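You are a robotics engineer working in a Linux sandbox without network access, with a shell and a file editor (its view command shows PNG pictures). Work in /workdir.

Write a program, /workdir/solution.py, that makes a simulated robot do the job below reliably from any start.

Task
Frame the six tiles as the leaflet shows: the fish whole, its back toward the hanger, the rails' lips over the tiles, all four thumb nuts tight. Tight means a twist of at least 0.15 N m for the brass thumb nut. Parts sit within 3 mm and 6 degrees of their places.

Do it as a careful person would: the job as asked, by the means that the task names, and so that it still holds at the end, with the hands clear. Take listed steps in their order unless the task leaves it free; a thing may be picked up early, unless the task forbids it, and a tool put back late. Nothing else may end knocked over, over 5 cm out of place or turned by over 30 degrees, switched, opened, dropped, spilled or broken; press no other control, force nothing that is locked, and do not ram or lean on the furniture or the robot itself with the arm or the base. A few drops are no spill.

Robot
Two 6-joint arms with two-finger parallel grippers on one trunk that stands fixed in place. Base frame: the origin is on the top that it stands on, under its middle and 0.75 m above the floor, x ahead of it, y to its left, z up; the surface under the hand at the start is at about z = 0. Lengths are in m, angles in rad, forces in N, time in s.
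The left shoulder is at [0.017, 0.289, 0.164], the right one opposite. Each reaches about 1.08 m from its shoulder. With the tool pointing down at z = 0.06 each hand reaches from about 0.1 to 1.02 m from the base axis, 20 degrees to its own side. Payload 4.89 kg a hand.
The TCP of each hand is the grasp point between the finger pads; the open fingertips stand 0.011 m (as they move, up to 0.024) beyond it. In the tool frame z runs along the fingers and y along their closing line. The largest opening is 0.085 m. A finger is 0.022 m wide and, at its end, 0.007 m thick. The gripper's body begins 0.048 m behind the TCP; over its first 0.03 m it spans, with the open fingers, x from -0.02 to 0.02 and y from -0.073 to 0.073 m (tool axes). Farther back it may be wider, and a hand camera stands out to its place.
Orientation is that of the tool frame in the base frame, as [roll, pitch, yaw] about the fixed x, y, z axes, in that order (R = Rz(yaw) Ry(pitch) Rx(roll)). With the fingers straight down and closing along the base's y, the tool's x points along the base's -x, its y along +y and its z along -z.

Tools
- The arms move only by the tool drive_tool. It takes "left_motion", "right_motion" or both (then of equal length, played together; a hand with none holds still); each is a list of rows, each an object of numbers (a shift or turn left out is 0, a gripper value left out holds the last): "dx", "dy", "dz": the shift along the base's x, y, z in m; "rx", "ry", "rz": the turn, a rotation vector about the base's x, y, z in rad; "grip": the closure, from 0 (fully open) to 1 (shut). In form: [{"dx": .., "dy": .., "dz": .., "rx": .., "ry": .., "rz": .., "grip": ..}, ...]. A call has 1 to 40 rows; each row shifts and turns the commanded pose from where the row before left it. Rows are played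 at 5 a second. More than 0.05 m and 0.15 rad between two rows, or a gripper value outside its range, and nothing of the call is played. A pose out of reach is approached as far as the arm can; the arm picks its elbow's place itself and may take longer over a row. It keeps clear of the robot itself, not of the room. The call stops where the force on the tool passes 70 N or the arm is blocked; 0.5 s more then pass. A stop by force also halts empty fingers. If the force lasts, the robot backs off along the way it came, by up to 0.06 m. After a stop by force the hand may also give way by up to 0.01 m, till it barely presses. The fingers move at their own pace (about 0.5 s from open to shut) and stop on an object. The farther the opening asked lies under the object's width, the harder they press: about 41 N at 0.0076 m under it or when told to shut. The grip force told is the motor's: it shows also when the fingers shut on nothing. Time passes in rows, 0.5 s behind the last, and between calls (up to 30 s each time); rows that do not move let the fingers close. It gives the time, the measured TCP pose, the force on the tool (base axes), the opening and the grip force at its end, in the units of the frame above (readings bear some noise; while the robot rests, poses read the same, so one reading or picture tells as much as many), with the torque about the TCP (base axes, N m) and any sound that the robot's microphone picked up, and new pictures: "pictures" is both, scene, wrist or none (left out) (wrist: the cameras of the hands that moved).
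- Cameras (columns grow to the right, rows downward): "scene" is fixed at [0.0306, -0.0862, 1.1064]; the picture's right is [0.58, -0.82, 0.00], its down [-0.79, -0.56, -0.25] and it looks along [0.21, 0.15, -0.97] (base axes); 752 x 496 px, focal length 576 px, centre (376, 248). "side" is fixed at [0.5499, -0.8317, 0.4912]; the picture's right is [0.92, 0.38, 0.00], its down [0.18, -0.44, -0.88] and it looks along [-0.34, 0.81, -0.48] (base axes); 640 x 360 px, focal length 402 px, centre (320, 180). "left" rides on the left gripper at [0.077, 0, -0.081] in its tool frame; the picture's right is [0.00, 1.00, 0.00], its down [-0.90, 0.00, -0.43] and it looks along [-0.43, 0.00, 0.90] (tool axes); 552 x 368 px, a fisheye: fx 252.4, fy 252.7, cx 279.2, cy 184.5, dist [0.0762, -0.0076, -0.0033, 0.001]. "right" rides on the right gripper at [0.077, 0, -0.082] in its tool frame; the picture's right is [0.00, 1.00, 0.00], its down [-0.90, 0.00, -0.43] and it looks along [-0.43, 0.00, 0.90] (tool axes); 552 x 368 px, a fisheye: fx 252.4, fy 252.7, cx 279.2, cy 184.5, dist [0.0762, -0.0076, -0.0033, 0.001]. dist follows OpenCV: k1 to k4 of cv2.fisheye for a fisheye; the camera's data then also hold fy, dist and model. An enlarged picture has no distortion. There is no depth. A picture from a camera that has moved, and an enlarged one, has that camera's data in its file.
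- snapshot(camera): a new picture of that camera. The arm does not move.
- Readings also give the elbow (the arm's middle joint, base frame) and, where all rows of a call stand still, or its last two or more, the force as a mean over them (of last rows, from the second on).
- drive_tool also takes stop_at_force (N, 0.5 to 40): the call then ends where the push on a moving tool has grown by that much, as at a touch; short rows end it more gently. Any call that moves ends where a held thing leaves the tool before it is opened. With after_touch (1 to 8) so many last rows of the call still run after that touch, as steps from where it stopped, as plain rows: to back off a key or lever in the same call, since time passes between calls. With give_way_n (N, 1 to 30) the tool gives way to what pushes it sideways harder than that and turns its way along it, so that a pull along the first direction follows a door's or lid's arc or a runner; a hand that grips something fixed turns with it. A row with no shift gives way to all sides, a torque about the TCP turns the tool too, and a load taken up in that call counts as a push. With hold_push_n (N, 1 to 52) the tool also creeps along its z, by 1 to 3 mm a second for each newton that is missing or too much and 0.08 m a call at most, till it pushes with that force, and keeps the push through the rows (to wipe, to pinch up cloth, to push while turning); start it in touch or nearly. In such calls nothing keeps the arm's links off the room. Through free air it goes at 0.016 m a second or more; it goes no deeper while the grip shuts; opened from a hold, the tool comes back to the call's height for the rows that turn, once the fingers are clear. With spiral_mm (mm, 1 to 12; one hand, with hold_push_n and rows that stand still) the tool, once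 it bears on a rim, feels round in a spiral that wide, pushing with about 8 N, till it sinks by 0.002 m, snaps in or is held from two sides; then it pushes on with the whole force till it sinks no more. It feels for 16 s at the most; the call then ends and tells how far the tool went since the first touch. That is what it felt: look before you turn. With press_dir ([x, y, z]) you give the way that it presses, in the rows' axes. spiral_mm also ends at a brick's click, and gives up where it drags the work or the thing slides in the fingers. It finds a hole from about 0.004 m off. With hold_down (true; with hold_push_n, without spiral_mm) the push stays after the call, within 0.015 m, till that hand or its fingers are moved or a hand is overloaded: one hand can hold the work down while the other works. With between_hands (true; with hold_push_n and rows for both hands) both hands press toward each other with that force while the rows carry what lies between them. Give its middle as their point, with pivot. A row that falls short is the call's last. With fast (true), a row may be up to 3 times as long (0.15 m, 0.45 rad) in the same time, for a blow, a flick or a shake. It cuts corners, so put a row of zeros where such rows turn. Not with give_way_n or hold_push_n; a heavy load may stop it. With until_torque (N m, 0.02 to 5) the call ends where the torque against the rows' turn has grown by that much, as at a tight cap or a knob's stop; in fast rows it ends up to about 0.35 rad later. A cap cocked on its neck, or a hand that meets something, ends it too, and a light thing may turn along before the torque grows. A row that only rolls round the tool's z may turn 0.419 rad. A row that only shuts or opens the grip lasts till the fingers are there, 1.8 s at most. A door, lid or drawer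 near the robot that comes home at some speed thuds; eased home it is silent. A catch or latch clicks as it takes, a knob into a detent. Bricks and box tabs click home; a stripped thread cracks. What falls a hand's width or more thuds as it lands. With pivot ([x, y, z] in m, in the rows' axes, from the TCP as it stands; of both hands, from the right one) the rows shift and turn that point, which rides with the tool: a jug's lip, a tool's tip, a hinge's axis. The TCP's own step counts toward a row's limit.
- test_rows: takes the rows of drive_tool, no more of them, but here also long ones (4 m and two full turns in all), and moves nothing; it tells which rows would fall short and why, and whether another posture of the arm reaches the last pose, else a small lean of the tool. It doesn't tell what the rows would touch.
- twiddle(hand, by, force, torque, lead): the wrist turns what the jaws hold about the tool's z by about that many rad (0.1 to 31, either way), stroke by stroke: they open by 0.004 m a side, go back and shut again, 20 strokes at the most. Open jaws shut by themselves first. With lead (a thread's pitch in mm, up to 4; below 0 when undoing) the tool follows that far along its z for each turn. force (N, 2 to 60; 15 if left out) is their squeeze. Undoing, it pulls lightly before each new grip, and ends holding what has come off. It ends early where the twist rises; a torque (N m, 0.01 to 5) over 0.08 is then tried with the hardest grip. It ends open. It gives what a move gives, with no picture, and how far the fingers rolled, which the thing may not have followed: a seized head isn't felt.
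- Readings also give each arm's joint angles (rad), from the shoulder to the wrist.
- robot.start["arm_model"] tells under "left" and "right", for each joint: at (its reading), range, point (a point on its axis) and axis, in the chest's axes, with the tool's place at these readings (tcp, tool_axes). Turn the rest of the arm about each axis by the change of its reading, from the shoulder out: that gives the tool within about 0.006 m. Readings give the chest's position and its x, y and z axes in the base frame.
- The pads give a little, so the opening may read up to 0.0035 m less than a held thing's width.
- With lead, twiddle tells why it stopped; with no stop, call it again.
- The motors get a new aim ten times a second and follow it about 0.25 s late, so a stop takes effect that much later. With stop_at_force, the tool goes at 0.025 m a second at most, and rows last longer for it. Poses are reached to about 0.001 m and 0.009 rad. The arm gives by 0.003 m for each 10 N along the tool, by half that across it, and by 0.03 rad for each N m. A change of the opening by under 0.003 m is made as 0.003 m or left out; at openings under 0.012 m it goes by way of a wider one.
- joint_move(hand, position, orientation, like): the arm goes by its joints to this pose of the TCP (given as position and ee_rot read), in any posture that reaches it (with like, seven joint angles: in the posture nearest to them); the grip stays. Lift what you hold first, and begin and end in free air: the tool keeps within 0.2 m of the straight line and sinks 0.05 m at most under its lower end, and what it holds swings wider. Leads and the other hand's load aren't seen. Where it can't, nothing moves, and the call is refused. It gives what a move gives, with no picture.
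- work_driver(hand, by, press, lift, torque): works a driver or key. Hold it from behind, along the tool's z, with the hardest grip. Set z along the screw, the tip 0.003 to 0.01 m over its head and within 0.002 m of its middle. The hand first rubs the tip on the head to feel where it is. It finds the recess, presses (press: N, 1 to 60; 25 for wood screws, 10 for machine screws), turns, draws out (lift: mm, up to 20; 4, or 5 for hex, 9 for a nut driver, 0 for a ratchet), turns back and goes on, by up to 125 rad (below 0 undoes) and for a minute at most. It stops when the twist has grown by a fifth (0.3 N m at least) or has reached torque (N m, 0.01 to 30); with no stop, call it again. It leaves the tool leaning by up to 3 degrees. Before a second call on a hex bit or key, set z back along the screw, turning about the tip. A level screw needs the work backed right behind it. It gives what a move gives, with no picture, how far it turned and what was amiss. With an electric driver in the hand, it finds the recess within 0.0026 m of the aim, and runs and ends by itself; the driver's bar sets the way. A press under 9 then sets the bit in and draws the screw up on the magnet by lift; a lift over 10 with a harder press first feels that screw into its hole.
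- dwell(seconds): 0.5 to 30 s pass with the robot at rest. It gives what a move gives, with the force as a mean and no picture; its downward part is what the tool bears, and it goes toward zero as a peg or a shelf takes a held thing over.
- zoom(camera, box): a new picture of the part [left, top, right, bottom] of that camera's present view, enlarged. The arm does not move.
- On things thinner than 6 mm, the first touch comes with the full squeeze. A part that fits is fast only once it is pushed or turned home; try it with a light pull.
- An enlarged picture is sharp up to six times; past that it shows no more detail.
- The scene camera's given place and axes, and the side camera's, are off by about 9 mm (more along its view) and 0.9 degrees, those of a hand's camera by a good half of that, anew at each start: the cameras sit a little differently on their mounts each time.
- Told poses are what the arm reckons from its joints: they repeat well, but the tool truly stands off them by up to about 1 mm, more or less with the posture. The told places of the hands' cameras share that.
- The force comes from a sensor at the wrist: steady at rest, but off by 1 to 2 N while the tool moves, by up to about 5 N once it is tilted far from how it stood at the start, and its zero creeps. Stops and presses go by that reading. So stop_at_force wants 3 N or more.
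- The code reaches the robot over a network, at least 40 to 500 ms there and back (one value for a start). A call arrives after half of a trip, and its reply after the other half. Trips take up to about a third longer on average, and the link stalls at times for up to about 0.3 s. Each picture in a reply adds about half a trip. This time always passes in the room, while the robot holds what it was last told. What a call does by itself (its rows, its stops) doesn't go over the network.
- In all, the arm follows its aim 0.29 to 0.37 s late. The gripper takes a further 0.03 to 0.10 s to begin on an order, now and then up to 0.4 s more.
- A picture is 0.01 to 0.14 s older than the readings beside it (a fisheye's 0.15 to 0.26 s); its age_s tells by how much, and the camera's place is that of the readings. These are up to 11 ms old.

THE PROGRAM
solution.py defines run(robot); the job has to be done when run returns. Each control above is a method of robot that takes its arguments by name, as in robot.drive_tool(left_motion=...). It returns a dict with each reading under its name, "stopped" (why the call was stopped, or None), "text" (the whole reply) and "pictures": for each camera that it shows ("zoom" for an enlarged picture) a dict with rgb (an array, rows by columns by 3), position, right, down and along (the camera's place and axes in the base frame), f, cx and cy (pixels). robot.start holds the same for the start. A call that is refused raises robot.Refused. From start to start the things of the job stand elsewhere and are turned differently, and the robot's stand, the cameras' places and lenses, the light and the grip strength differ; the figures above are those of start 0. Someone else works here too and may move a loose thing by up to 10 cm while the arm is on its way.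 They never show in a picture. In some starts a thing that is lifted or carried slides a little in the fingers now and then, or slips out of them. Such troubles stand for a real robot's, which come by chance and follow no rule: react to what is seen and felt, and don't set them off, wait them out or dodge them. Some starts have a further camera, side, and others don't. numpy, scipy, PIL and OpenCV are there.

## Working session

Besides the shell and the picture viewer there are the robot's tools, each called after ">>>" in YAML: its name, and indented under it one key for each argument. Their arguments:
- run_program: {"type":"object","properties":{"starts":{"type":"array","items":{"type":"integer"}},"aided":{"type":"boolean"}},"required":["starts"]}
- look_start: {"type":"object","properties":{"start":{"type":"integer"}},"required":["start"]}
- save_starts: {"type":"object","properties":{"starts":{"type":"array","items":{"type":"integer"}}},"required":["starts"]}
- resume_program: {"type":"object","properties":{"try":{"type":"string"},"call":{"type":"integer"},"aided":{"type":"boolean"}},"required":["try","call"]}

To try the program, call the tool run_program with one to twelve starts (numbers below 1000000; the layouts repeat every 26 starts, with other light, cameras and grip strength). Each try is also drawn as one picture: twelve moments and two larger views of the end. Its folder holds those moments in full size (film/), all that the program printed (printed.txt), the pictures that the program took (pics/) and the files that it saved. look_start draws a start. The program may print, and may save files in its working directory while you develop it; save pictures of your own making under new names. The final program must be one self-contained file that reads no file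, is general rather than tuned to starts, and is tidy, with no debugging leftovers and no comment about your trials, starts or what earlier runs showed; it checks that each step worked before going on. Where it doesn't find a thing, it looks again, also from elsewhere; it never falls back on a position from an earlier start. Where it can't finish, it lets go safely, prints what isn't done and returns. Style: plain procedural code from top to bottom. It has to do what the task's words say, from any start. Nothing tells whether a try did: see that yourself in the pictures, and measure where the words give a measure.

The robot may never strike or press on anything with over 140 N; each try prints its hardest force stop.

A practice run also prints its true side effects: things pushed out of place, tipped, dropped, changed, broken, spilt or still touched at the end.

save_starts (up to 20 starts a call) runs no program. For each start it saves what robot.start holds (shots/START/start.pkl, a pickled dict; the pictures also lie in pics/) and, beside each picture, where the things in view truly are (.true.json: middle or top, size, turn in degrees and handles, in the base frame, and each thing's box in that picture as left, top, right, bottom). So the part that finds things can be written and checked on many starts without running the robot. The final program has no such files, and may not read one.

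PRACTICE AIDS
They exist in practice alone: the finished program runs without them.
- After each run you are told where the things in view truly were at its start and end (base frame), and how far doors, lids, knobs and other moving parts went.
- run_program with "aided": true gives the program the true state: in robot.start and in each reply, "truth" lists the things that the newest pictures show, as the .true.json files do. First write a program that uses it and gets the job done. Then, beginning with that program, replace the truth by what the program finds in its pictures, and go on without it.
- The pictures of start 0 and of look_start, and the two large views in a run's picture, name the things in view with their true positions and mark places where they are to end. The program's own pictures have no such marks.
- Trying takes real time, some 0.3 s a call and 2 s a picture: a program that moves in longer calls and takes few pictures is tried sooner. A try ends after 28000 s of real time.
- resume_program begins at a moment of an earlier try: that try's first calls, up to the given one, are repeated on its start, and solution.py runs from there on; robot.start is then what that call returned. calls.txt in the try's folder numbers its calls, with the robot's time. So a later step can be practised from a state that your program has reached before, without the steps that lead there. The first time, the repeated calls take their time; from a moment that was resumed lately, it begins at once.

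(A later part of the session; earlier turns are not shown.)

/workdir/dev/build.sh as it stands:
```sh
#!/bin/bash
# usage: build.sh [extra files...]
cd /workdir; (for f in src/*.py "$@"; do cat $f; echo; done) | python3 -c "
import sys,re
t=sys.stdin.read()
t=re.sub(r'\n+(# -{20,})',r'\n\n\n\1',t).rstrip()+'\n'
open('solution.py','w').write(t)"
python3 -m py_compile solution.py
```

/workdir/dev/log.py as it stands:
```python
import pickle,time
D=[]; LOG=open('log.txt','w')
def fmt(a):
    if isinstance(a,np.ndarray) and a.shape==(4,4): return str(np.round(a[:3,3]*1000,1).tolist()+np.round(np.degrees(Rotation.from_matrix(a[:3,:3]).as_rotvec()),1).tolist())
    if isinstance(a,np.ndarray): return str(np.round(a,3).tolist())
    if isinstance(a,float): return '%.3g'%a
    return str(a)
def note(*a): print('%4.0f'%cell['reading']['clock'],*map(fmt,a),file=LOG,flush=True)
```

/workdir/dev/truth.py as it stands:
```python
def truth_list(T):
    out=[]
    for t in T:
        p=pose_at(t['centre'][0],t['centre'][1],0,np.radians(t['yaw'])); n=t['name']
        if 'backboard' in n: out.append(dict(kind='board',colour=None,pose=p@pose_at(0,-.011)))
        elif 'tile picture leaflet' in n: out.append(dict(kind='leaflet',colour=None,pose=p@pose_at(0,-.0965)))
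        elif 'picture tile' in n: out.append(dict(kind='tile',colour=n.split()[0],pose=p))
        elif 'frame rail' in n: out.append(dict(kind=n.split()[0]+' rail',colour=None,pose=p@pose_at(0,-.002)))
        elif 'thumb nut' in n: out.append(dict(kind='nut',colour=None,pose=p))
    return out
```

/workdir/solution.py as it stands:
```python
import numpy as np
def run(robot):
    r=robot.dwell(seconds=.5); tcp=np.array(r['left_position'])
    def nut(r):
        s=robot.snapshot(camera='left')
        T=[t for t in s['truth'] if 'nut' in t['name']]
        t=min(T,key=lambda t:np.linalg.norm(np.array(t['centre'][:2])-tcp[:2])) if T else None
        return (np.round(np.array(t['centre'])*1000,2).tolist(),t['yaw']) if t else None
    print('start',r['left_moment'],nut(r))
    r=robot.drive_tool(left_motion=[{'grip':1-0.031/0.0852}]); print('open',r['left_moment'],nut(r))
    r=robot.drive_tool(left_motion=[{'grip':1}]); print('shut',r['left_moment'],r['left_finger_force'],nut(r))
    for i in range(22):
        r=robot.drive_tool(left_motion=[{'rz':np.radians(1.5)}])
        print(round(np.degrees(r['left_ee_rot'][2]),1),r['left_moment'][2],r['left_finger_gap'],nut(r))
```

>>> resume_program:
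  try: "044_start79"
  call: 774
  aided: true

```text
start 79: the program ran to its end; ended at 1648 s after 50 calls; force stops 0; side effects: pic nut is still touched; picture: runs/045_start79/film.png
truly, at the start (base frame, m): picture backboard middle [0.301, 0.058, 0.019], turned -90.0 degrees; blue picture tile middle [0.279, 0.28, 0.005], turned 92.0 degrees; pink picture tile middle [0.277, 0.4, 0.005], turned 23.0 degrees; yellow picture tile middle [0.272, 0.508, 0.005], turned 177.0 degrees; green picture tile middle [0.162, 0.26, 0.005], turned -5.0 degrees; purple picture tile middle [0.301, 0.208, 0.005], turned 91.0 degrees; orange picture tile middle [0.366, 0.307, 0.005], turned -48.0 degrees; short frame rail middle [0.318, -0.113, 0.008], turned 162.0 degrees; long frame rail middle [0.459, 0.15, 0.008], turned -91.0 degrees; short frame rail middle [0.406, -0.268, 0.008], turned 107.0 degrees; long frame rail middle [0.433, -0.08, 0.008], turned 90.0 degrees; brass thumb nut middle [0.245, -0.209, 0.007], turned -4.0 degrees; brass thumb nut middle [0.13, -0.164, 0.007], turned 30.0 degrees; brass thumb nut middle [0.49, -0.002, 0.007], turned 49.0 degrees; brass thumb nut middle [0.185, -0.172, 0.007], turned 21.0 degrees; tile picture leaflet middle [0.628, 0.09, 0.133], turned -89.0 degrees
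truly, at the end (base frame, m): picture backboard middle [0.306, 0.059, 0.019], turned -91.0 degrees; blue picture tile middle [0.321, 0.111, 0.019], turned -90.0 degrees; pink picture tile middle [0.321, 0.059, 0.019], turned -90.0 degrees; yellow picture tile middle [0.32, 0.008, 0.019], turned -91.0 degrees; green picture tile middle [0.27, 0.11, 0.019], turned -91.0 degrees; purple picture tile middle [0.27, 0.059, 0.019], turned -91.0 degrees; orange picture tile middle [0.269, 0.008, 0.019], turned -91.0 degrees; short frame rail middle [0.295, 0.144, 0.022], turned 180.0 degrees; long frame rail middle [0.235, 0.059, 0.021], turned -90.0 degrees; short frame rail middle [0.294, -0.026, 0.022], turned 0.0 degrees; long frame rail middle [0.354, 0.059, 0.022], turned 90.0 degrees; brass thumb nut middle [0.234, 0.147, 0.036], turned 16.0 degrees; brass thumb nut middle [0.13, -0.164, 0.007], turned 30.0 degrees; brass thumb nut middle [0.355, -0.029, 0.036], turned 14.0 degrees; brass thumb nut middle [0.232, -0.027, 0.036], turned -8.0 degrees; blue mould hoop middle [0.125, -0.64, 0.007], turned -92.0 degrees
start [-0.01, -0.06, 0.11] ([234.0, 147.0, 36.0], -14.0)
open [0.03, 0.03, -0.03] ([234.0, 147.0, 36.0], -14.0)
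shut [0.01, 0.1, 0.0] 21.0 ([234.0, 147.0, 36.0], -14.0)
91.9 -0.22 0.0232 ([234.0, 147.0, 36.0], -13.0)
93.3 -0.15 0.0232 ([234.0, 147.0, 36.0], -13.0)
95.0 -0.26 0.0232 ([234.0, 147.0, 36.0], -12.0)
96.4 -0.24 0.0232 ([234.0, 147.0, 36.0], -11.0)
97.8 -0.18 0.0232 ([234.0, 147.0, 36.0], -10.0)
99.4 -0.16 0.0232 ([234.0, 147.0, 36.0], -8.0)
100.9 -0.2 0.0232 ([234.0, 147.0, 36.0], -7.0)
102.4 -0.1 0.0232 ([234.0, 147.0, 36.0], -5.0)
103.9 -0.18 0.0232 ([234.0, 147.0, 36.0], -4.0)
105.6 -0.07 0.0232 ([234.0, 147.0, 36.0], -2.0)
107.1 -0.09 0.0232 ([234.0, 147.0, 36.0], -1.0)
108.5 -0.13 0.0232 ([234.0, 147.0, 36.0], 1.0)
110.1 -0.13 0.0232 ([234.0, 147.0, 36.0], 2.0)
111.6 -0.11 0.0232 ([234.0, 147.0, 36.0], 4.0)
113.0 -0.1 0.0232 ([234.0, 147.0, 36.0], 5.0)
114.5 -0.1 0.0232 ([234.0, 147.0, 36.0], 7.0)
115.9 -0.1 0.0232 ([234.0, 147.0, 36.0], 8.0)
117.6 -0.1 0.0232 ([234.0, 147.0, 36.0], 10.0)
119.1 -0.09 0.0232 ([234.0, 147.0, 36.0], 11.0)
120.5 -0.08 0.0232 ([234.0, 147.0, 36.0], 13.0)
122.0 -0.09 0.0232 ([234.0, 147.0, 36.0], 14.0)
123.6 -0.09 0.0232 ([234.0, 147.0, 36.0], 16.0)
```

```bash
cd /workdir; dev/build.sh dev/truth.py dev/log.py dev/rec.py
```

```text
(no output)
```

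>>> run_program:
  starts: [83,84,86,87,88,89,90,91,92,93,94,95]

```text
start 83: the program ran to its end; ended at 1201 s after 665 calls; force stops 0; side effects: none; picture: runs/046_start83/film.png
truly, at the start (base frame, m): picture backboard middle [0.294, -0.039, 0.019], turned -83.0 degrees; blue picture tile middle [0.445, 0.045, 0.005], turned 172.0 degrees; pink picture tile middle [0.179, 0.125, 0.005], turned -108.0 degrees; yellow picture tile middle [0.094, 0.174, 0.005], turned 36.0 degrees; green picture tile middle [0.381, 0.298, 0.005], turned -49.0 degrees; purple picture tile middle [0.221, 0.256, 0.005], turned -100.0 degrees; orange picture tile middle [0.222, 0.342, 0.005], turned 53.0 degrees; short frame rail middle [0.336, -0.209, 0.008], turned -1.0 degrees; long frame rail middle [0.463, 0.317, 0.008], turned -90.0 degrees; short frame rail middle [0.172, -0.233, 0.008], turned -171.0 degrees; long frame rail middle [0.408, -0.397, 0.008], turned 163.0 degrees; brass thumb nut middle [0.146, -0.086, 0.007], turned 96.0 degrees; brass thumb nut middle [0.191, -0.376, 0.007], turned -119.0 degrees; brass thumb nut middle [0.079, -0.023, 0.007], turned 130.0 degrees; brass thumb nut middle [0.425, -0.305, 0.007], turned 32.0 degrees; unfired bud vase middle [0.58, -0.51, 0.038], turned -90.0 degrees
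truly, at the end (base frame, m): picture backboard middle [0.293, -0.037, 0.019], turned -84.0 degrees; blue picture tile middle [0.304, 0.016, 0.019], turned -84.0 degrees; pink picture tile middle [0.308, -0.035, 0.019], turned -84.0 degrees; yellow picture tile middle [0.313, -0.086, 0.019], turned -84.0 degrees; green picture tile middle [0.252, 0.011, 0.019], turned -84.0 degrees; purple picture tile middle [0.257, -0.041, 0.019], turned -84.0 degrees; orange picture tile middle [0.263, -0.091, 0.019], turned -84.0 degrees; short frame rail middle [0.292, -0.124, 0.022], turned 6.0 degrees; long frame rail middle [0.223, -0.045, 0.021], turned -84.0 degrees; short frame rail middle [0.274, 0.047, 0.022], turned -174.0 degrees; long frame rail middle [0.342, -0.031, 0.021], turned 96.0 degrees; brass thumb nut middle [0.23, -0.132, 0.036], turned 148.0 degrees; brass thumb nut middle [0.211, 0.041, 0.036], turned -97.0 degrees; brass thumb nut middle [0.334, 0.055, 0.036], turned 129.0 degrees; brass thumb nut middle [0.353, -0.119, 0.036], turned -20.0 degrees; steel spindle middle [0.233, 0.639, 0.041], turned 90.0 degrees
The frame is finished.

start 84: the program ran to its end; ended at 1145 s after 641 calls; force stops 0; side effects: none; picture: runs/046_start84/film.png
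truly, at the start (base frame, m): picture backboard middle [0.315, 0.028, 0.019], turned -96.0 degrees; blue picture tile middle [0.202, 0.2, 0.005], turned -31.0 degrees; pink picture tile middle [0.119, 0.008, 0.005], turned -133.0 degrees; yellow picture tile middle [0.278, 0.287, 0.005], turned -11.0 degrees; green picture tile middle [0.331, 0.391, 0.005], turned -46.0 degrees; purple picture tile middle [0.424, -0.144, 0.005], turned 151.0 degrees; orange picture tile middle [0.135, -0.113, 0.005], turned 57.0 degrees; short frame rail middle [0.264, -0.464, 0.008], turned -83.0 degrees; long frame rail middle [0.469, 0.263, 0.008], turned 18.0 degrees; short frame rail middle [0.204, -0.294, 0.008], turned -9.0 degrees; long frame rail middle [0.443, -0.43, 0.008], turned -97.0 degrees; brass thumb nut middle [0.317, -0.483, 0.007], turned -7.0 degrees; brass thumb nut middle [0.544, -0.29, 0.007], turned -90.0 degrees; brass thumb nut middle [0.375, -0.337, 0.007], turned 131.0 degrees; brass thumb nut middle [0.166, -0.215, 0.007], turned -123.0 degrees; tile picture leaflet middle [0.614, -0.017, 0.133], turned -91.0 degrees
truly, at the end (base frame, m): picture backboard middle [0.318, 0.028, 0.019], turned -96.0 degrees; blue picture tile middle [0.337, 0.078, 0.019], turned -95.0 degrees; pink picture tile middle [0.332, 0.027, 0.019], turned -96.0 degrees; yellow picture tile middle [0.327, -0.024, 0.019], turned -96.0 degrees; green picture tile middle [0.286, 0.082, 0.019], turned -95.0 degrees; purple picture tile middle [0.281, 0.032, 0.019], turned -95.0 degrees; orange picture tile middle [0.277, -0.019, 0.019], turned -95.0 degrees; short frame rail middle [0.315, 0.114, 0.022], turned 175.0 degrees; long frame rail middle [0.366, 0.023, 0.021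], turned 84.0 degrees; short frame rail middle [0.298, -0.056, 0.022], turned -6.0 degrees; long frame rail middle [0.247, 0.035, 0.021], turned -96.0 degrees; brass thumb nut middle [0.237, -0.052, 0.036], turned -48.0 degrees; brass thumb nut middle [0.377, 0.11, 0.036], turned -104.0 degrees; brass thumb nut middle [0.36, -0.064, 0.036], turned 117.0 degrees; brass thumb nut middle [0.254, 0.122, 0.036], turned -137.0 degrees; steel spindle middle [0.233, 0.639, 0.041], turned 90.0 degrees
The frame is finished.

start 86: the program ran to its end; ended at 1324 s after 703 calls; force stops 0; side effects: none; picture: runs/046_start86/film.png
truly, at the start (base frame, m): picture backboard middle [0.197, -0.162, 0.019], turned -145.0 degrees; blue picture tile middle [0.432, 0.23, 0.005], turned -6.0 degrees; pink picture tile middle [0.205, 0.043, 0.005], turned 97.0 degrees; yellow picture tile middle [0.142, 0.263, 0.005], turned -113.0 degrees; green picture tile middle [0.301, 0.3, 0.005], turned 82.0 degrees; purple picture tile middle [0.365, 0.032, 0.005], turned -20.0 degrees; orange picture tile middle [0.281, 0.043, 0.005], turned -143.0 degrees; short frame rail middle [0.485, -0.226, 0.008], turned -82.0 degrees; long frame rail middle [0.456, 0.001, 0.008], turned 85.0 degrees; short frame rail middle [0.33, -0.424, 0.008], turned 4.0 degrees; long frame rail middle [0.433, -0.28, 0.008], turned 90.0 degrees; brass thumb nut middle [0.506, -0.472, 0.007], turned -18.0 degrees; brass thumb nut middle [0.226, -0.39, 0.007], turned -106.0 degrees; brass thumb nut middle [0.366, -0.141, 0.007], turned -66.0 degrees; brass thumb nut middle [0.364, -0.265, 0.007], turned 106.0 degrees; tile picture leaflet middle [0.625, -0.134, 0.133], turned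 -90.0 degrees
truly, at the end (base frame, m): picture backboard middle [0.197, -0.162, 0.019], turned -145.0 degrees; blue picture tile middle [0.248, -0.145, 0.019], turned -145.0 degrees; pink picture tile middle [0.206, -0.174, 0.019], turned -145.0 degrees; yellow picture tile middle [0.164, -0.203, 0.019], turned -145.0 degrees; green picture tile middle [0.218, -0.104, 0.019], turned -145.0 degrees; purple picture tile middle [0.176, -0.132, 0.019], turned -145.0 degrees; orange picture tile middle [0.134, -0.163, 0.019], turned -145.0 degrees; short frame rail middle [0.12, -0.202, 0.022], turned -55.0 degrees; long frame rail middle [0.226, -0.202, 0.021], turned 35.0 degrees; short frame rail middle [0.261, -0.104, 0.022], turned 125.0 degrees; long frame rail middle [0.156, -0.104, 0.021], turned -145.0 degrees; brass thumb nut middle [0.084, -0.153, 0.036], turned -102.0 degrees; brass thumb nut middle [0.154, -0.254, 0.036], turned -169.0 degrees; brass thumb nut middle [0.298, -0.154, 0.036], turned -114.0 degrees; brass thumb nut middle [0.227, -0.053, 0.036], turned 78.0 degrees; small turntable leaflet middle [0.428, 0.76, 0.133], turned -90.0 degrees
The frame is finished.

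start 87: the program ran to its end; ended at 1228 s after 698 calls; force stops 0; side effects: none; picture: runs/046_start87/film.png
truly, at the start (base frame, m): picture backboard middle [0.348, -0.038, 0.019], turned -84.0 degrees; blue picture tile middle [0.57, 0.226, 0.005], turned -94.0 degrees; pink picture tile middle [0.193, 0.326, 0.005], turned 135.0 degrees; yellow picture tile middle [0.249, 0.12, 0.005], turned 98.0 degrees; green picture tile middle [0.403, 0.212, 0.005], turned -67.0 degrees; purple picture tile middle [0.21, 0.205, 0.005], turned -95.0 degrees; orange picture tile middle [0.361, 0.128, 0.005], turned 16.0 degrees; short frame rail middle [0.144, -0.241, 0.008], turned 21.0 degrees; long frame rail middle [0.137, 0.052, 0.008], turned -115.0 degrees; short frame rail middle [0.234, -0.39, 0.008], turned -171.0 degrees; long frame rail middle [0.359, -0.183, 0.008], turned -2.0 degrees; brass thumb nut middle [0.466, -0.303, 0.007], turned -35.0 degrees; brass thumb nut middle [0.268, -0.45, 0.007], turned 133.0 degrees; brass thumb nut middle [0.388, -0.396, 0.007], turned 137.0 degrees; brass thumb nut middle [0.312, -0.314, 0.007], turned -39.0 degrees; unfired bud vase middle [0.58, -0.51, 0.038], turned -90.0 degrees
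truly, at the end (base frame, m): picture backboard middle [0.344, -0.037, 0.019], turned -84.0 degrees; blue picture tile middle [0.353, 0.015, 0.019], turned -85.0 degrees; pink picture tile middle [0.359, -0.036, 0.019], turned -85.0 degrees; yellow picture tile middle [0.364, -0.086, 0.019], turned -84.0 degrees; green picture tile middle [0.303, 0.01, 0.019], turned -85.0 degrees; purple picture tile middle [0.308, -0.04, 0.019], turned -85.0 degrees; orange picture tile middle [0.312, -0.091, 0.019], turned -84.0 degrees; short frame rail middle [0.341, -0.123, 0.022], turned 5.0 degrees; long frame rail middle [0.392, -0.033, 0.021], turned 95.0 degrees; short frame rail middle [0.325, 0.047, 0.022], turned -175.0 degrees; long frame rail middle [0.274, -0.044, 0.021], turned -84.0 degrees; brass thumb nut middle [0.386, 0.055, 0.036], turned -62.0 degrees; brass thumb nut middle [0.264, 0.043, 0.036], turned 129.0 degrees; brass thumb nut middle [0.403, -0.119, 0.036], turned 111.0 degrees; brass thumb nut middle [0.281, -0.131, 0.036], turned -86.0 degrees; steel spindle middle [0.233, 0.639, 0.041], turned 90.0 degrees
The frame is finished.

start 88: the program ran to its end; ended at 1312 s after 707 calls; force stops 0; side effects: none; picture: runs/046_start88/film.png
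truly, at the start (base frame, m): picture backboard middle [0.259, -0.028, 0.019], turned -151.0 degrees; blue picture tile middle [0.41, 0.21, 0.005], turned -174.0 degrees; pink picture tile middle [0.431, 0.329, 0.005], turned 142.0 degrees; yellow picture tile middle [0.333, 0.228, 0.005], turned -8.0 degrees; green picture tile middle [0.172, 0.348, 0.005], turned -173.0 degrees; purple picture tile middle [0.338, 0.152, 0.005], turned -97.0 degrees; orange picture tile middle [0.266, 0.164, 0.005], turned -93.0 degrees; short frame rail middle [0.284, -0.249, 0.008], turned -2.0 degrees; long frame rail middle [0.46, 0.035, 0.008], turned -97.0 degrees; short frame rail middle [0.38, -0.376, 0.008], turned -85.0 degrees; long frame rail middle [0.433, -0.18, 0.008], turned 90.0 degrees; brass thumb nut middle [0.324, -0.185, 0.007], turned -109.0 degrees; brass thumb nut middle [0.206, -0.322, 0.007], turned 111.0 degrees; brass thumb nut middle [0.326, -0.358, 0.007], turned 3.0 degrees; brass thumb nut middle [0.253, -0.183, 0.007], turned -109.0 degrees; tile picture leaflet middle [0.622, -0.045, 0.133], turned -90.0 degrees
truly, at the end (base frame, m): picture backboard middle [0.258, -0.028, 0.019], turned -152.0 degrees; blue picture tile middle [0.31, -0.018, 0.019], turned -152.0 degrees; pink picture tile middle [0.264, -0.041, 0.019], turned -152.0 degrees; yellow picture tile middle [0.22, -0.064, 0.019], turned -152.0 degrees; green picture tile middle [0.286, 0.028, 0.019], turned -152.0 degrees; purple picture tile middle [0.241, 0.005, 0.019], turned -152.0 degrees; orange picture tile middle [0.196, -0.019, 0.019], turned -152.0 degrees; short frame rail middle [0.177, -0.059, 0.022], turned -62.0 degrees; long frame rail middle [0.225, 0.035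, 0.021], turned -152.0 degrees; short frame rail middle [0.328, 0.022, 0.022], turned 118.0 degrees; long frame rail middle [0.281, -0.071, 0.021], turned 28.0 degrees; brass thumb nut middle [0.359, -0.032, 0.036], turned -124.0 degrees; brass thumb nut middle [0.147, -0.005, 0.036], turned 109.0 degrees; brass thumb nut middle [0.301, 0.077, 0.036], turned -127.0 degrees; brass thumb nut middle [0.205, -0.114, 0.036], turned -132.0 degrees; steel spindle middle [0.233, 0.639, 0.041], turned 90.0 degrees
The frame is finished.

start 89: the program ran to its end; ended at 1199 s after 679 calls; force stops 0; side effects: none; picture: runs/046_start89/film.png
truly, at the start (base frame, m): picture backboard middle [0.335, 0.01, 0.019], turned -91.0 degrees; blue picture tile middle [0.205, 0.384, 0.005], turned -152.0 degrees; pink picture tile middle [0.542, 0.31, 0.005], turned 0.0 degrees; yellow picture tile middle [0.102, 0.091, 0.005], turned 32.0 degrees; green picture tile middle [0.359, 0.315, 0.005], turned 66.0 degrees; purple picture tile middle [0.183, 0.06, 0.005], turned 97.0 degrees; orange picture tile middle [0.135, 0.232, 0.005], turned -40.0 degrees; short frame rail middle [0.346, -0.207, 0.008], turned -76.0 degrees; long frame rail middle [0.294, 0.203, 0.008], turned -8.0 degrees; short frame rail middle [0.158, -0.13, 0.008], turned 74.0 degrees; long frame rail middle [0.357, -0.336, 0.008], turned -2.0 degrees; brass thumb nut middle [0.268, -0.477, 0.007], turned -127.0 degrees; brass thumb nut middle [0.425, -0.155, 0.007], turned -124.0 degrees; brass thumb nut middle [0.553, -0.285, 0.007], turned 99.0 degrees; brass thumb nut middle [0.069, -0.31, 0.007], turned -82.0 degrees; tile picture leaflet middle [0.629, 0.033, 0.133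], turned -90.0 degrees
truly, at the end (base frame, m): picture backboard middle [0.336, 0.008, 0.019], turned -91.0 degrees; blue picture tile middle [0.351, 0.06, 0.019], turned -91.0 degrees; pink picture tile middle [0.35, 0.008, 0.019], turned -91.0 degrees; yellow picture tile middle [0.349, -0.043, 0.019], turned -91.0 degrees; green picture tile middle [0.299, 0.059, 0.019], turned -91.0 degrees; purple picture tile middle [0.3, 0.009, 0.019], turned -91.0 degrees; orange picture tile middle [0.299, -0.042, 0.019], turned -91.0 degrees; short frame rail middle [0.323, -0.077, 0.022], turned -1.0 degrees; long frame rail middle [0.265, 0.01, 0.021], turned -91.0 degrees; short frame rail middle [0.327, 0.094, 0.022], turned 179.0 degrees; long frame rail middle [0.385, 0.007, 0.021], turned 89.0 degrees; brass thumb nut middle [0.265, 0.097, 0.036], turned -134.0 degrees; brass thumb nut middle [0.385, -0.08, 0.036], turned -152.0 degrees; brass thumb nut middle [0.262, -0.078, 0.036], turned 64.0 degrees; brass thumb nut middle [0.388, 0.095, 0.036], turned -90.0 degrees; steel spindle middle [0.233, 0.639, 0.041], turned 90.0 degrees
The frame is finished.

start 90: the program ran to its end; ended at 1663 s after 876 calls; force stops 0; side effects: none; picture: runs/046_start90/film.png
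truly, at the start (base frame, m): picture backboard middle [0.275, -0.056, 0.019], turned -91.0 degrees; blue picture tile middle [0.208, 0.326, 0.005], turned 159.0 degrees; pink picture tile middle [0.12, 0.019, 0.005], turned -43.0 degrees; yellow picture tile middle [0.404, 0.007, 0.005], turned 96.0 degrees; green picture tile middle [0.053, 0.245, 0.005], turned -20.0 degrees; purple picture tile middle [0.244, 0.136, 0.005], turned 5.0 degrees; orange picture tile middle [0.302, 0.351, 0.005], turned -125.0 degrees; short frame rail middle [0.318, -0.402, 0.008], turned 90.0 degrees; long frame rail middle [0.367, 0.184, 0.008], turned 129.0 degrees; short frame rail middle [0.403, -0.194, 0.008], turned 87.0 degrees; long frame rail middle [0.456, -0.334, 0.008], turned -168.0 degrees; brass thumb nut middle [0.207, -0.241, 0.007], turned -73.0 degrees; brass thumb nut middle [0.076, -0.071, 0.007], turned 118.0 degrees; brass thumb nut middle [0.146, -0.047, 0.007], turned -132.0 degrees; brass thumb nut middle [0.169, -0.324, 0.007], turned -48.0 degrees; tile picture leaflet middle [0.569, -0.03, 0.133], turned -90.0 degrees
truly, at the end (base frame, m): picture backboard middle [0.272, -0.057, 0.019], turned -91.0 degrees; blue picture tile middle [0.287, -0.006, 0.019], turned -91.0 degrees; pink picture tile middle [0.286, -0.058, 0.019], turned -91.0 degrees; yellow picture tile middle [0.285, -0.108, 0.019], turned -90.0 degrees; green picture tile middle [0.235, -0.006, 0.019], turned -91.0 degrees; purple picture tile middle [0.235, -0.057, 0.019], turned -91.0 degrees; orange picture tile middle [0.234, -0.108, 0.019], turned -91.0 degrees; short frame rail middle [0.262, 0.028, 0.022], turned 179.0 degrees; long frame rail middle [0.32, -0.057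, 0.021], turned 89.0 degrees; short frame rail middle [0.259, -0.143, 0.022], turned -1.0 degrees; long frame rail middle [0.2, -0.056, 0.021], turned -91.0 degrees; brass thumb nut middle [0.197, -0.143, 0.036], turned -83.0 degrees; brass thumb nut middle [0.324, 0.029, 0.036], turned 119.0 degrees; brass thumb nut middle [0.201, 0.032, 0.036], turned -168.0 degrees; brass thumb nut middle [0.321, -0.145, 0.036], turned -82.0 degrees; small turntable leaflet middle [0.379, 0.86, 0.133], turned -90.0 degrees
The frame is finished.

start 91: the program ran to its end; ended at 1374 s after 676 calls; force stops 0; side effects: none; picture: runs/046_start91/film.png
truly, at the start (base frame, m): picture backboard middle [0.316, 0.02, 0.019], turned -90.0 degrees; blue picture tile middle [0.319, 0.228, 0.005], turned -111.0 degrees; pink picture tile middle [0.206, 0.375, 0.005], turned -151.0 degrees; yellow picture tile middle [0.099, -0.026, 0.005], turned 79.0 degrees; green picture tile middle [0.435, 0.358, 0.005], turned -148.0 degrees; purple picture tile middle [0.332, 0.345, 0.005], turned 5.0 degrees; orange picture tile middle [0.141, 0.136, 0.005], turned -150.0 degrees; short frame rail middle [0.303, -0.171, 0.008], turned 33.0 degrees; long frame rail middle [0.484, 0.11, 0.008], turned -91.0 degrees; short frame rail middle [0.158, -0.144, 0.008], turned 83.0 degrees; long frame rail middle [0.455, -0.311, 0.008], turned 87.0 degrees; brass thumb nut middle [0.398, -0.303, 0.007], turned -136.0 degrees; brass thumb nut middle [0.335, -0.382, 0.007], turned 133.0 degrees; brass thumb nut middle [0.406, -0.179, 0.007], turned -158.0 degrees; brass thumb nut middle [0.172, -0.291, 0.007], turned 123.0 degrees; tile picture leaflet middle [0.617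, 0.004, 0.133], turned -91.0 degrees
truly, at the end (base frame, m): picture backboard middle [0.316, 0.02, 0.019], turned -89.0 degrees; blue picture tile middle [0.331, 0.071, 0.019], turned -89.0 degrees; pink picture tile middle [0.33, 0.021, 0.019], turned -89.0 degrees; yellow picture tile middle [0.331, -0.031, 0.019], turned -89.0 degrees; green picture tile middle [0.279, 0.07, 0.019], turned -89.0 degrees; purple picture tile middle [0.28, 0.02, 0.019], turned -90.0 degrees; orange picture tile middle [0.28, -0.031, 0.019], turned -89.0 degrees; short frame rail middle [0.306, -0.065, 0.022], turned 1.0 degrees; long frame rail middle [0.245, 0.019, 0.021], turned -89.0 degrees; short frame rail middle [0.304, 0.106, 0.022], turned -179.0 degrees; long frame rail middle [0.365, 0.021, 0.021], turned 91.0 degrees; brass thumb nut middle [0.244, -0.068, 0.036], turned 119.0 degrees; brass thumb nut middle [0.366, 0.108, 0.036], turned 105.0 degrees; brass thumb nut middle [0.368, -0.066, 0.036], turned 150.0 degrees; brass thumb nut middle [0.242, 0.107, 0.036], turned 104.0 degrees; steel spindle middle [0.233, 0.689, 0.041], turned 90.0 degrees
The frame is finished.

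start 92: the program ran to its end; ended at 1191 s after 697 calls; force stops 0; side effects: none; picture: runs/046_start92/film.png
truly, at the start (base frame, m): picture backboard middle [0.309, -0.028, 0.019], turned -91.0 degrees; blue picture tile middle [0.073, 0.174, 0.005], turned 156.0 degrees; pink picture tile middle [0.456, -0.091, 0.005], turned 15.0 degrees; yellow picture tile middle [0.195, 0.289, 0.005], turned 129.0 degrees; green picture tile middle [0.176, 0.151, 0.005], turned 139.0 degrees; purple picture tile middle [0.346, 0.161, 0.005], turned -58.0 degrees; orange picture tile middle [0.163, 0.048, 0.005], turned 19.0 degrees; short frame rail middle [0.202, -0.18, 0.008], turned -1.0 degrees; long frame rail middle [0.446, 0.183, 0.008], turned 89.0 degrees; short frame rail middle [0.226, -0.286, 0.008], turned -172.0 degrees; long frame rail middle [0.449, -0.259, 0.008], turned -115.0 degrees; brass thumb nut middle [0.152, -0.029, 0.007], turned 21.0 degrees; brass thumb nut middle [0.29, -0.403, 0.007], turned 76.0 degrees; brass thumb nut middle [0.216, -0.472, 0.007], turned 39.0 degrees; brass thumb nut middle [0.086, -0.051, 0.007], turned 138.0 degrees; tile picture leaflet middle [0.62, -0.034, 0.133], turned -89.0 degrees
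truly, at the end (base frame, m): picture backboard middle [0.308, -0.026, 0.019], turned -90.0 degrees; blue picture tile middle [0.323, 0.025, 0.019], turned -90.0 degrees; pink picture tile middle [0.323, -0.025, 0.019], turned -90.0 degrees; yellow picture tile middle [0.324, -0.076, 0.019], turned -90.0 degrees; green picture tile middle [0.271, 0.025, 0.019], turned -90.0 degrees; purple picture tile middle [0.272, -0.026, 0.019], turned -89.0 degrees; orange picture tile middle [0.272, -0.077, 0.019], turned -90.0 degrees; short frame rail middle [0.297, -0.111, 0.022], turned 0.0 degrees; long frame rail middle [0.358, -0.025, 0.021], turned 90.0 degrees; short frame rail middle [0.297, 0.059, 0.022], turned -180.0 degrees; long frame rail middle [0.237, -0.027, 0.021], turned -90.0 degrees; brass thumb nut middle [0.236, -0.113, 0.036], turned -10.0 degrees; brass thumb nut middle [0.36, -0.112, 0.036], turned 46.0 degrees; brass thumb nut middle [0.358, 0.062, 0.036], turned 99.0 degrees; brass thumb nut middle [0.235, 0.061, 0.036], turned 138.0 degrees; steel spindle middle [0.233, 0.639, 0.041], turned 90.0 degrees
The frame is finished.

start 93: the program ran to its end; ended at 1463 s after 797 calls; force stops 0; side effects: none; picture: runs/046_start93/film.png
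truly, at the start (base frame, m): picture backboard middle [0.3, -0.03, 0.019], turned -92.0 degrees; blue picture tile middle [0.365, 0.272, 0.005], turned 14.0 degrees; pink picture tile middle [0.114, -0.046, 0.005], turned 92.0 degrees; yellow picture tile middle [0.087, 0.073, 0.005], turned 119.0 degrees; green picture tile middle [0.347, 0.352, 0.005], turned 39.0 degrees; purple picture tile middle [0.225, 0.289, 0.005], turned -32.0 degrees; orange picture tile middle [0.258, 0.181, 0.005], turned 103.0 degrees; short frame rail middle [0.482, -0.098, 0.008], turned -96.0 degrees; long frame rail middle [0.453, 0.123, 0.008], turned -108.0 degrees; short frame rail middle [0.142, -0.19, 0.008], turned -13.0 degrees; long frame rail middle [0.383, -0.258, 0.008], turned 65.0 degrees; brass thumb nut middle [0.543, -0.292, 0.007], turned -62.0 degrees; brass thumb nut middle [0.287, -0.264, 0.007], turned 41.0 degrees; brass thumb nut middle [0.164, -0.286, 0.007], turned 12.0 degrees; brass thumb nut middle [0.174, -0.112, 0.007], turned -68.0 degrees; tile picture leaflet middle [0.628, -0.026, 0.133], turned -89.0 degrees
truly, at the end (base frame, m): picture backboard middle [0.297, -0.036, 0.019], turned -92.0 degrees; blue picture tile middle [0.314, 0.014, 0.019], turned -92.0 degrees; pink picture tile middle [0.311, -0.037, 0.019], turned -92.0 degrees; yellow picture tile middle [0.31, -0.088, 0.019], turned -92.0 degrees; green picture tile middle [0.261, 0.015, 0.019], turned -92.0 degrees; purple picture tile middle [0.261, -0.036, 0.019], turned -92.0 degrees; orange picture tile middle [0.259, -0.086, 0.019], turned -92.0 degrees; short frame rail middle [0.289, 0.049, 0.022], turned 178.0 degrees; long frame rail middle [0.226, -0.035, 0.021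], turned -92.0 degrees; short frame rail middle [0.284, -0.122, 0.022], turned -2.0 degrees; long frame rail middle [0.346, -0.038, 0.021], turned 88.0 degrees; brass thumb nut middle [0.35, 0.049, 0.036], turned -68.0 degrees; brass thumb nut middle [0.345, -0.125, 0.036], turned 8.0 degrees; brass thumb nut middle [0.227, 0.053, 0.036], turned 2.0 degrees; brass thumb nut middle [0.222, -0.121, 0.036], turned -82.0 degrees; steel spindle middle [0.233, 0.639, 0.041], turned 90.0 degrees
The frame is finished.

start 94: the program ran to its end; ended at 1394 s after 807 calls; force stops 0; side effects: none; picture: runs/046_start94/film.png
truly, at the start (base frame, m): picture backboard middle [0.355, 0.051, 0.019], turned 93.0 degrees; blue picture tile middle [0.333, 0.447, 0.005], turned 51.0 degrees; pink picture tile middle [0.109, -0.023, 0.005], turned -4.0 degrees; yellow picture tile middle [0.321, 0.361, 0.005], turned -114.0 degrees; green picture tile middle [0.18, 0.418, 0.005], turned 151.0 degrees; purple picture tile middle [0.176, 0.229, 0.005], turned 71.0 degrees; orange picture tile middle [0.506, 0.358, 0.005], turned -35.0 degrees; short frame rail middle [0.331, -0.082, 0.008], turned -2.0 degrees; long frame rail middle [0.387, 0.269, 0.008], turned -16.0 degrees; short frame rail middle [0.16, -0.192, 0.008], turned -12.0 degrees; long frame rail middle [0.394, -0.253, 0.008], turned 71.0 degrees; brass thumb nut middle [0.18, -0.291, 0.007], turned 95.0 degrees; brass thumb nut middle [0.311, -0.143, 0.007], turned -11.0 degrees; brass thumb nut middle [0.182, -0.02, 0.007], turned -96.0 degrees; brass thumb nut middle [0.233, -0.402, 0.007], turned 51.0 degrees; tile picture leaflet middle [0.611, 0.069, 0.133], turned -89.0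 degrees
truly, at the end (base frame, m): picture backboard middle [0.355, 0.052, 0.019], turned 93.0 degrees; blue picture tile middle [0.343, -0.001, 0.019], turned 93.0 degrees; pink picture tile middle [0.341, 0.051, 0.019], turned 93.0 degrees; yellow picture tile middle [0.338, 0.102, 0.019], turned 93.0 degrees; green picture tile middle [0.394, 0.004, 0.019], turned 93.0 degrees; purple picture tile middle [0.391, 0.054, 0.019], turned 93.0 degrees; orange picture tile middle [0.388, 0.105, 0.019], turned 93.0 degrees; short frame rail middle [0.37, -0.032, 0.022], turned 3.0 degrees; long frame rail middle [0.306, 0.05, 0.021], turned -87.0 degrees; short frame rail middle [0.362, 0.138, 0.022], turned -177.0 degrees; long frame rail middle [0.427, 0.057, 0.021], turned 93.0 degrees; brass thumb nut middle [0.3, 0.137, 0.036], turned 71.0 degrees; brass thumb nut middle [0.31, -0.038, 0.036], turned -21.0 degrees; brass thumb nut middle [0.433, -0.031, 0.036], turned -146.0 degrees; brass thumb nut middle [0.423, 0.144, 0.036], turned 64.0 degrees; plaster mould leaflet middle [0.409, -0.82, 0.133], turned -90.0 degrees
The frame is finished.

start 95: the program ran to its end; ended at 1266 s after 742 calls; force stops 0; side effects: none; picture: runs/046_start95/film.png
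truly, at the start (base frame, m): picture backboard middle [0.312, -0.015, 0.019], turned -88.0 degrees; blue picture tile middle [0.342, 0.17, 0.005], turned -92.0 degrees; pink picture tile middle [0.126, 0.069, 0.005], turned -173.0 degrees; yellow picture tile middle [0.146, 0.169, 0.005], turned 41.0 degrees; green picture tile middle [0.446, 0.327, 0.005], turned -80.0 degrees; purple picture tile middle [0.34, 0.32, 0.005], turned -154.0 degrees; orange picture tile middle [0.048, 0.163, 0.005], turned -34.0 degrees; short frame rail middle [0.115, -0.095, 0.008], turned -23.0 degrees; long frame rail middle [0.474, 0.119, 0.008], turned -88.0 degrees; short frame rail middle [0.257, -0.26, 0.008], turned 177.0 degrees; long frame rail middle [0.432, -0.193, 0.008], turned 91.0 degrees; brass thumb nut middle [0.333, -0.182, 0.007], turned -151.0 degrees; brass thumb nut middle [0.118, -0.27, 0.007], turned 179.0 degrees; brass thumb nut middle [0.469, -0.449, 0.007], turned 45.0 degrees; brass thumb nut middle [0.48, -0.208, 0.007], turned -73.0 degrees; unfired bud vase middle [0.58, -0.51, 0.038], turned -90.0 degrees
truly, at the end (base frame, m): picture backboard middle [0.311, -0.014, 0.019], turned -87.0 degrees; blue picture tile middle [0.323, 0.038, 0.019], turned -87.0 degrees; pink picture tile middle [0.325, -0.013, 0.019], turned -87.0 degrees; yellow picture tile middle [0.328, -0.064, 0.019], turned -87.0 degrees; green picture tile middle [0.272, 0.035, 0.019], turned -87.0 degrees; purple picture tile middle [0.275, -0.016, 0.019], turned -87.0 degrees; orange picture tile middle [0.277, -0.066, 0.019], turned -87.0 degrees; short frame rail middle [0.304, -0.099, 0.022], turned 3.0 degrees; long frame rail middle [0.241, -0.017, 0.021],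 turned -87.0 degrees; short frame rail middle [0.296, 0.071, 0.022], turned -177.0 degrees; long frame rail middle [0.359, -0.011, 0.021], turned 93.0 degrees; brass thumb nut middle [0.366, -0.098, 0.036], turned 14.0 degrees; brass thumb nut middle [0.234, 0.07, 0.036], turned 174.0 degrees; brass thumb nut middle [0.358, 0.076, 0.036], turned 63.0 degrees; brass thumb nut middle [0.242, -0.104, 0.036], turned -101.0 degrees; small turntable leaflet middle [0.429, 0.86, 0.133], turned -90.0 degrees
The frame is finished.
```

```bash
cd /workdir; for r in runs/046_*; do echo "== $r $(grep -c DROPPED $r/log.txt) drops, $(grep -c rubbed $r/log.txt) rubs, $(grep -c ' plan ' $r/log.txt) plans"; grep -E "STOP|SOUND|GIVE|caught|drag|shove|tow|not tight|search|handover" $r/log.txt | grep -v "held thing left" | cut -c1-170; done
```

```text
== runs/046_start83 0 drops, 2 rubs, 18 plans
== runs/046_start84 0 drops, 2 rubs, 16 plans
== runs/046_start86 0 drops, 1 rubs, 19 plans
== runs/046_start87 0 drops, 2 rubs, 17 plans
== runs/046_start88 3 drops, 0 rubs, 19 plans
== runs/046_start89 0 drops, 0 rubs, 19 plans
== runs/046_start90 6 drops, 1 rubs, 25 plans
== runs/046_start91 2 drops, 1 rubs, 18 plans
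== runs/046_start92 1 drops, 1 rubs, 18 plans
== runs/046_start93 2 drops, 3 rubs, 21 plans
== runs/046_start94 2 drops, 5 rubs, 21 plans
== runs/046_start95 1 drops, 6 rubs, 16 plans
 427 plan handover left [0.123, -0.049, 0.026, -0.311, 0.873, 0.016] [0.142, -0.077, 0.026, 1.247, 0.873, 0.0] 0.83 None
```

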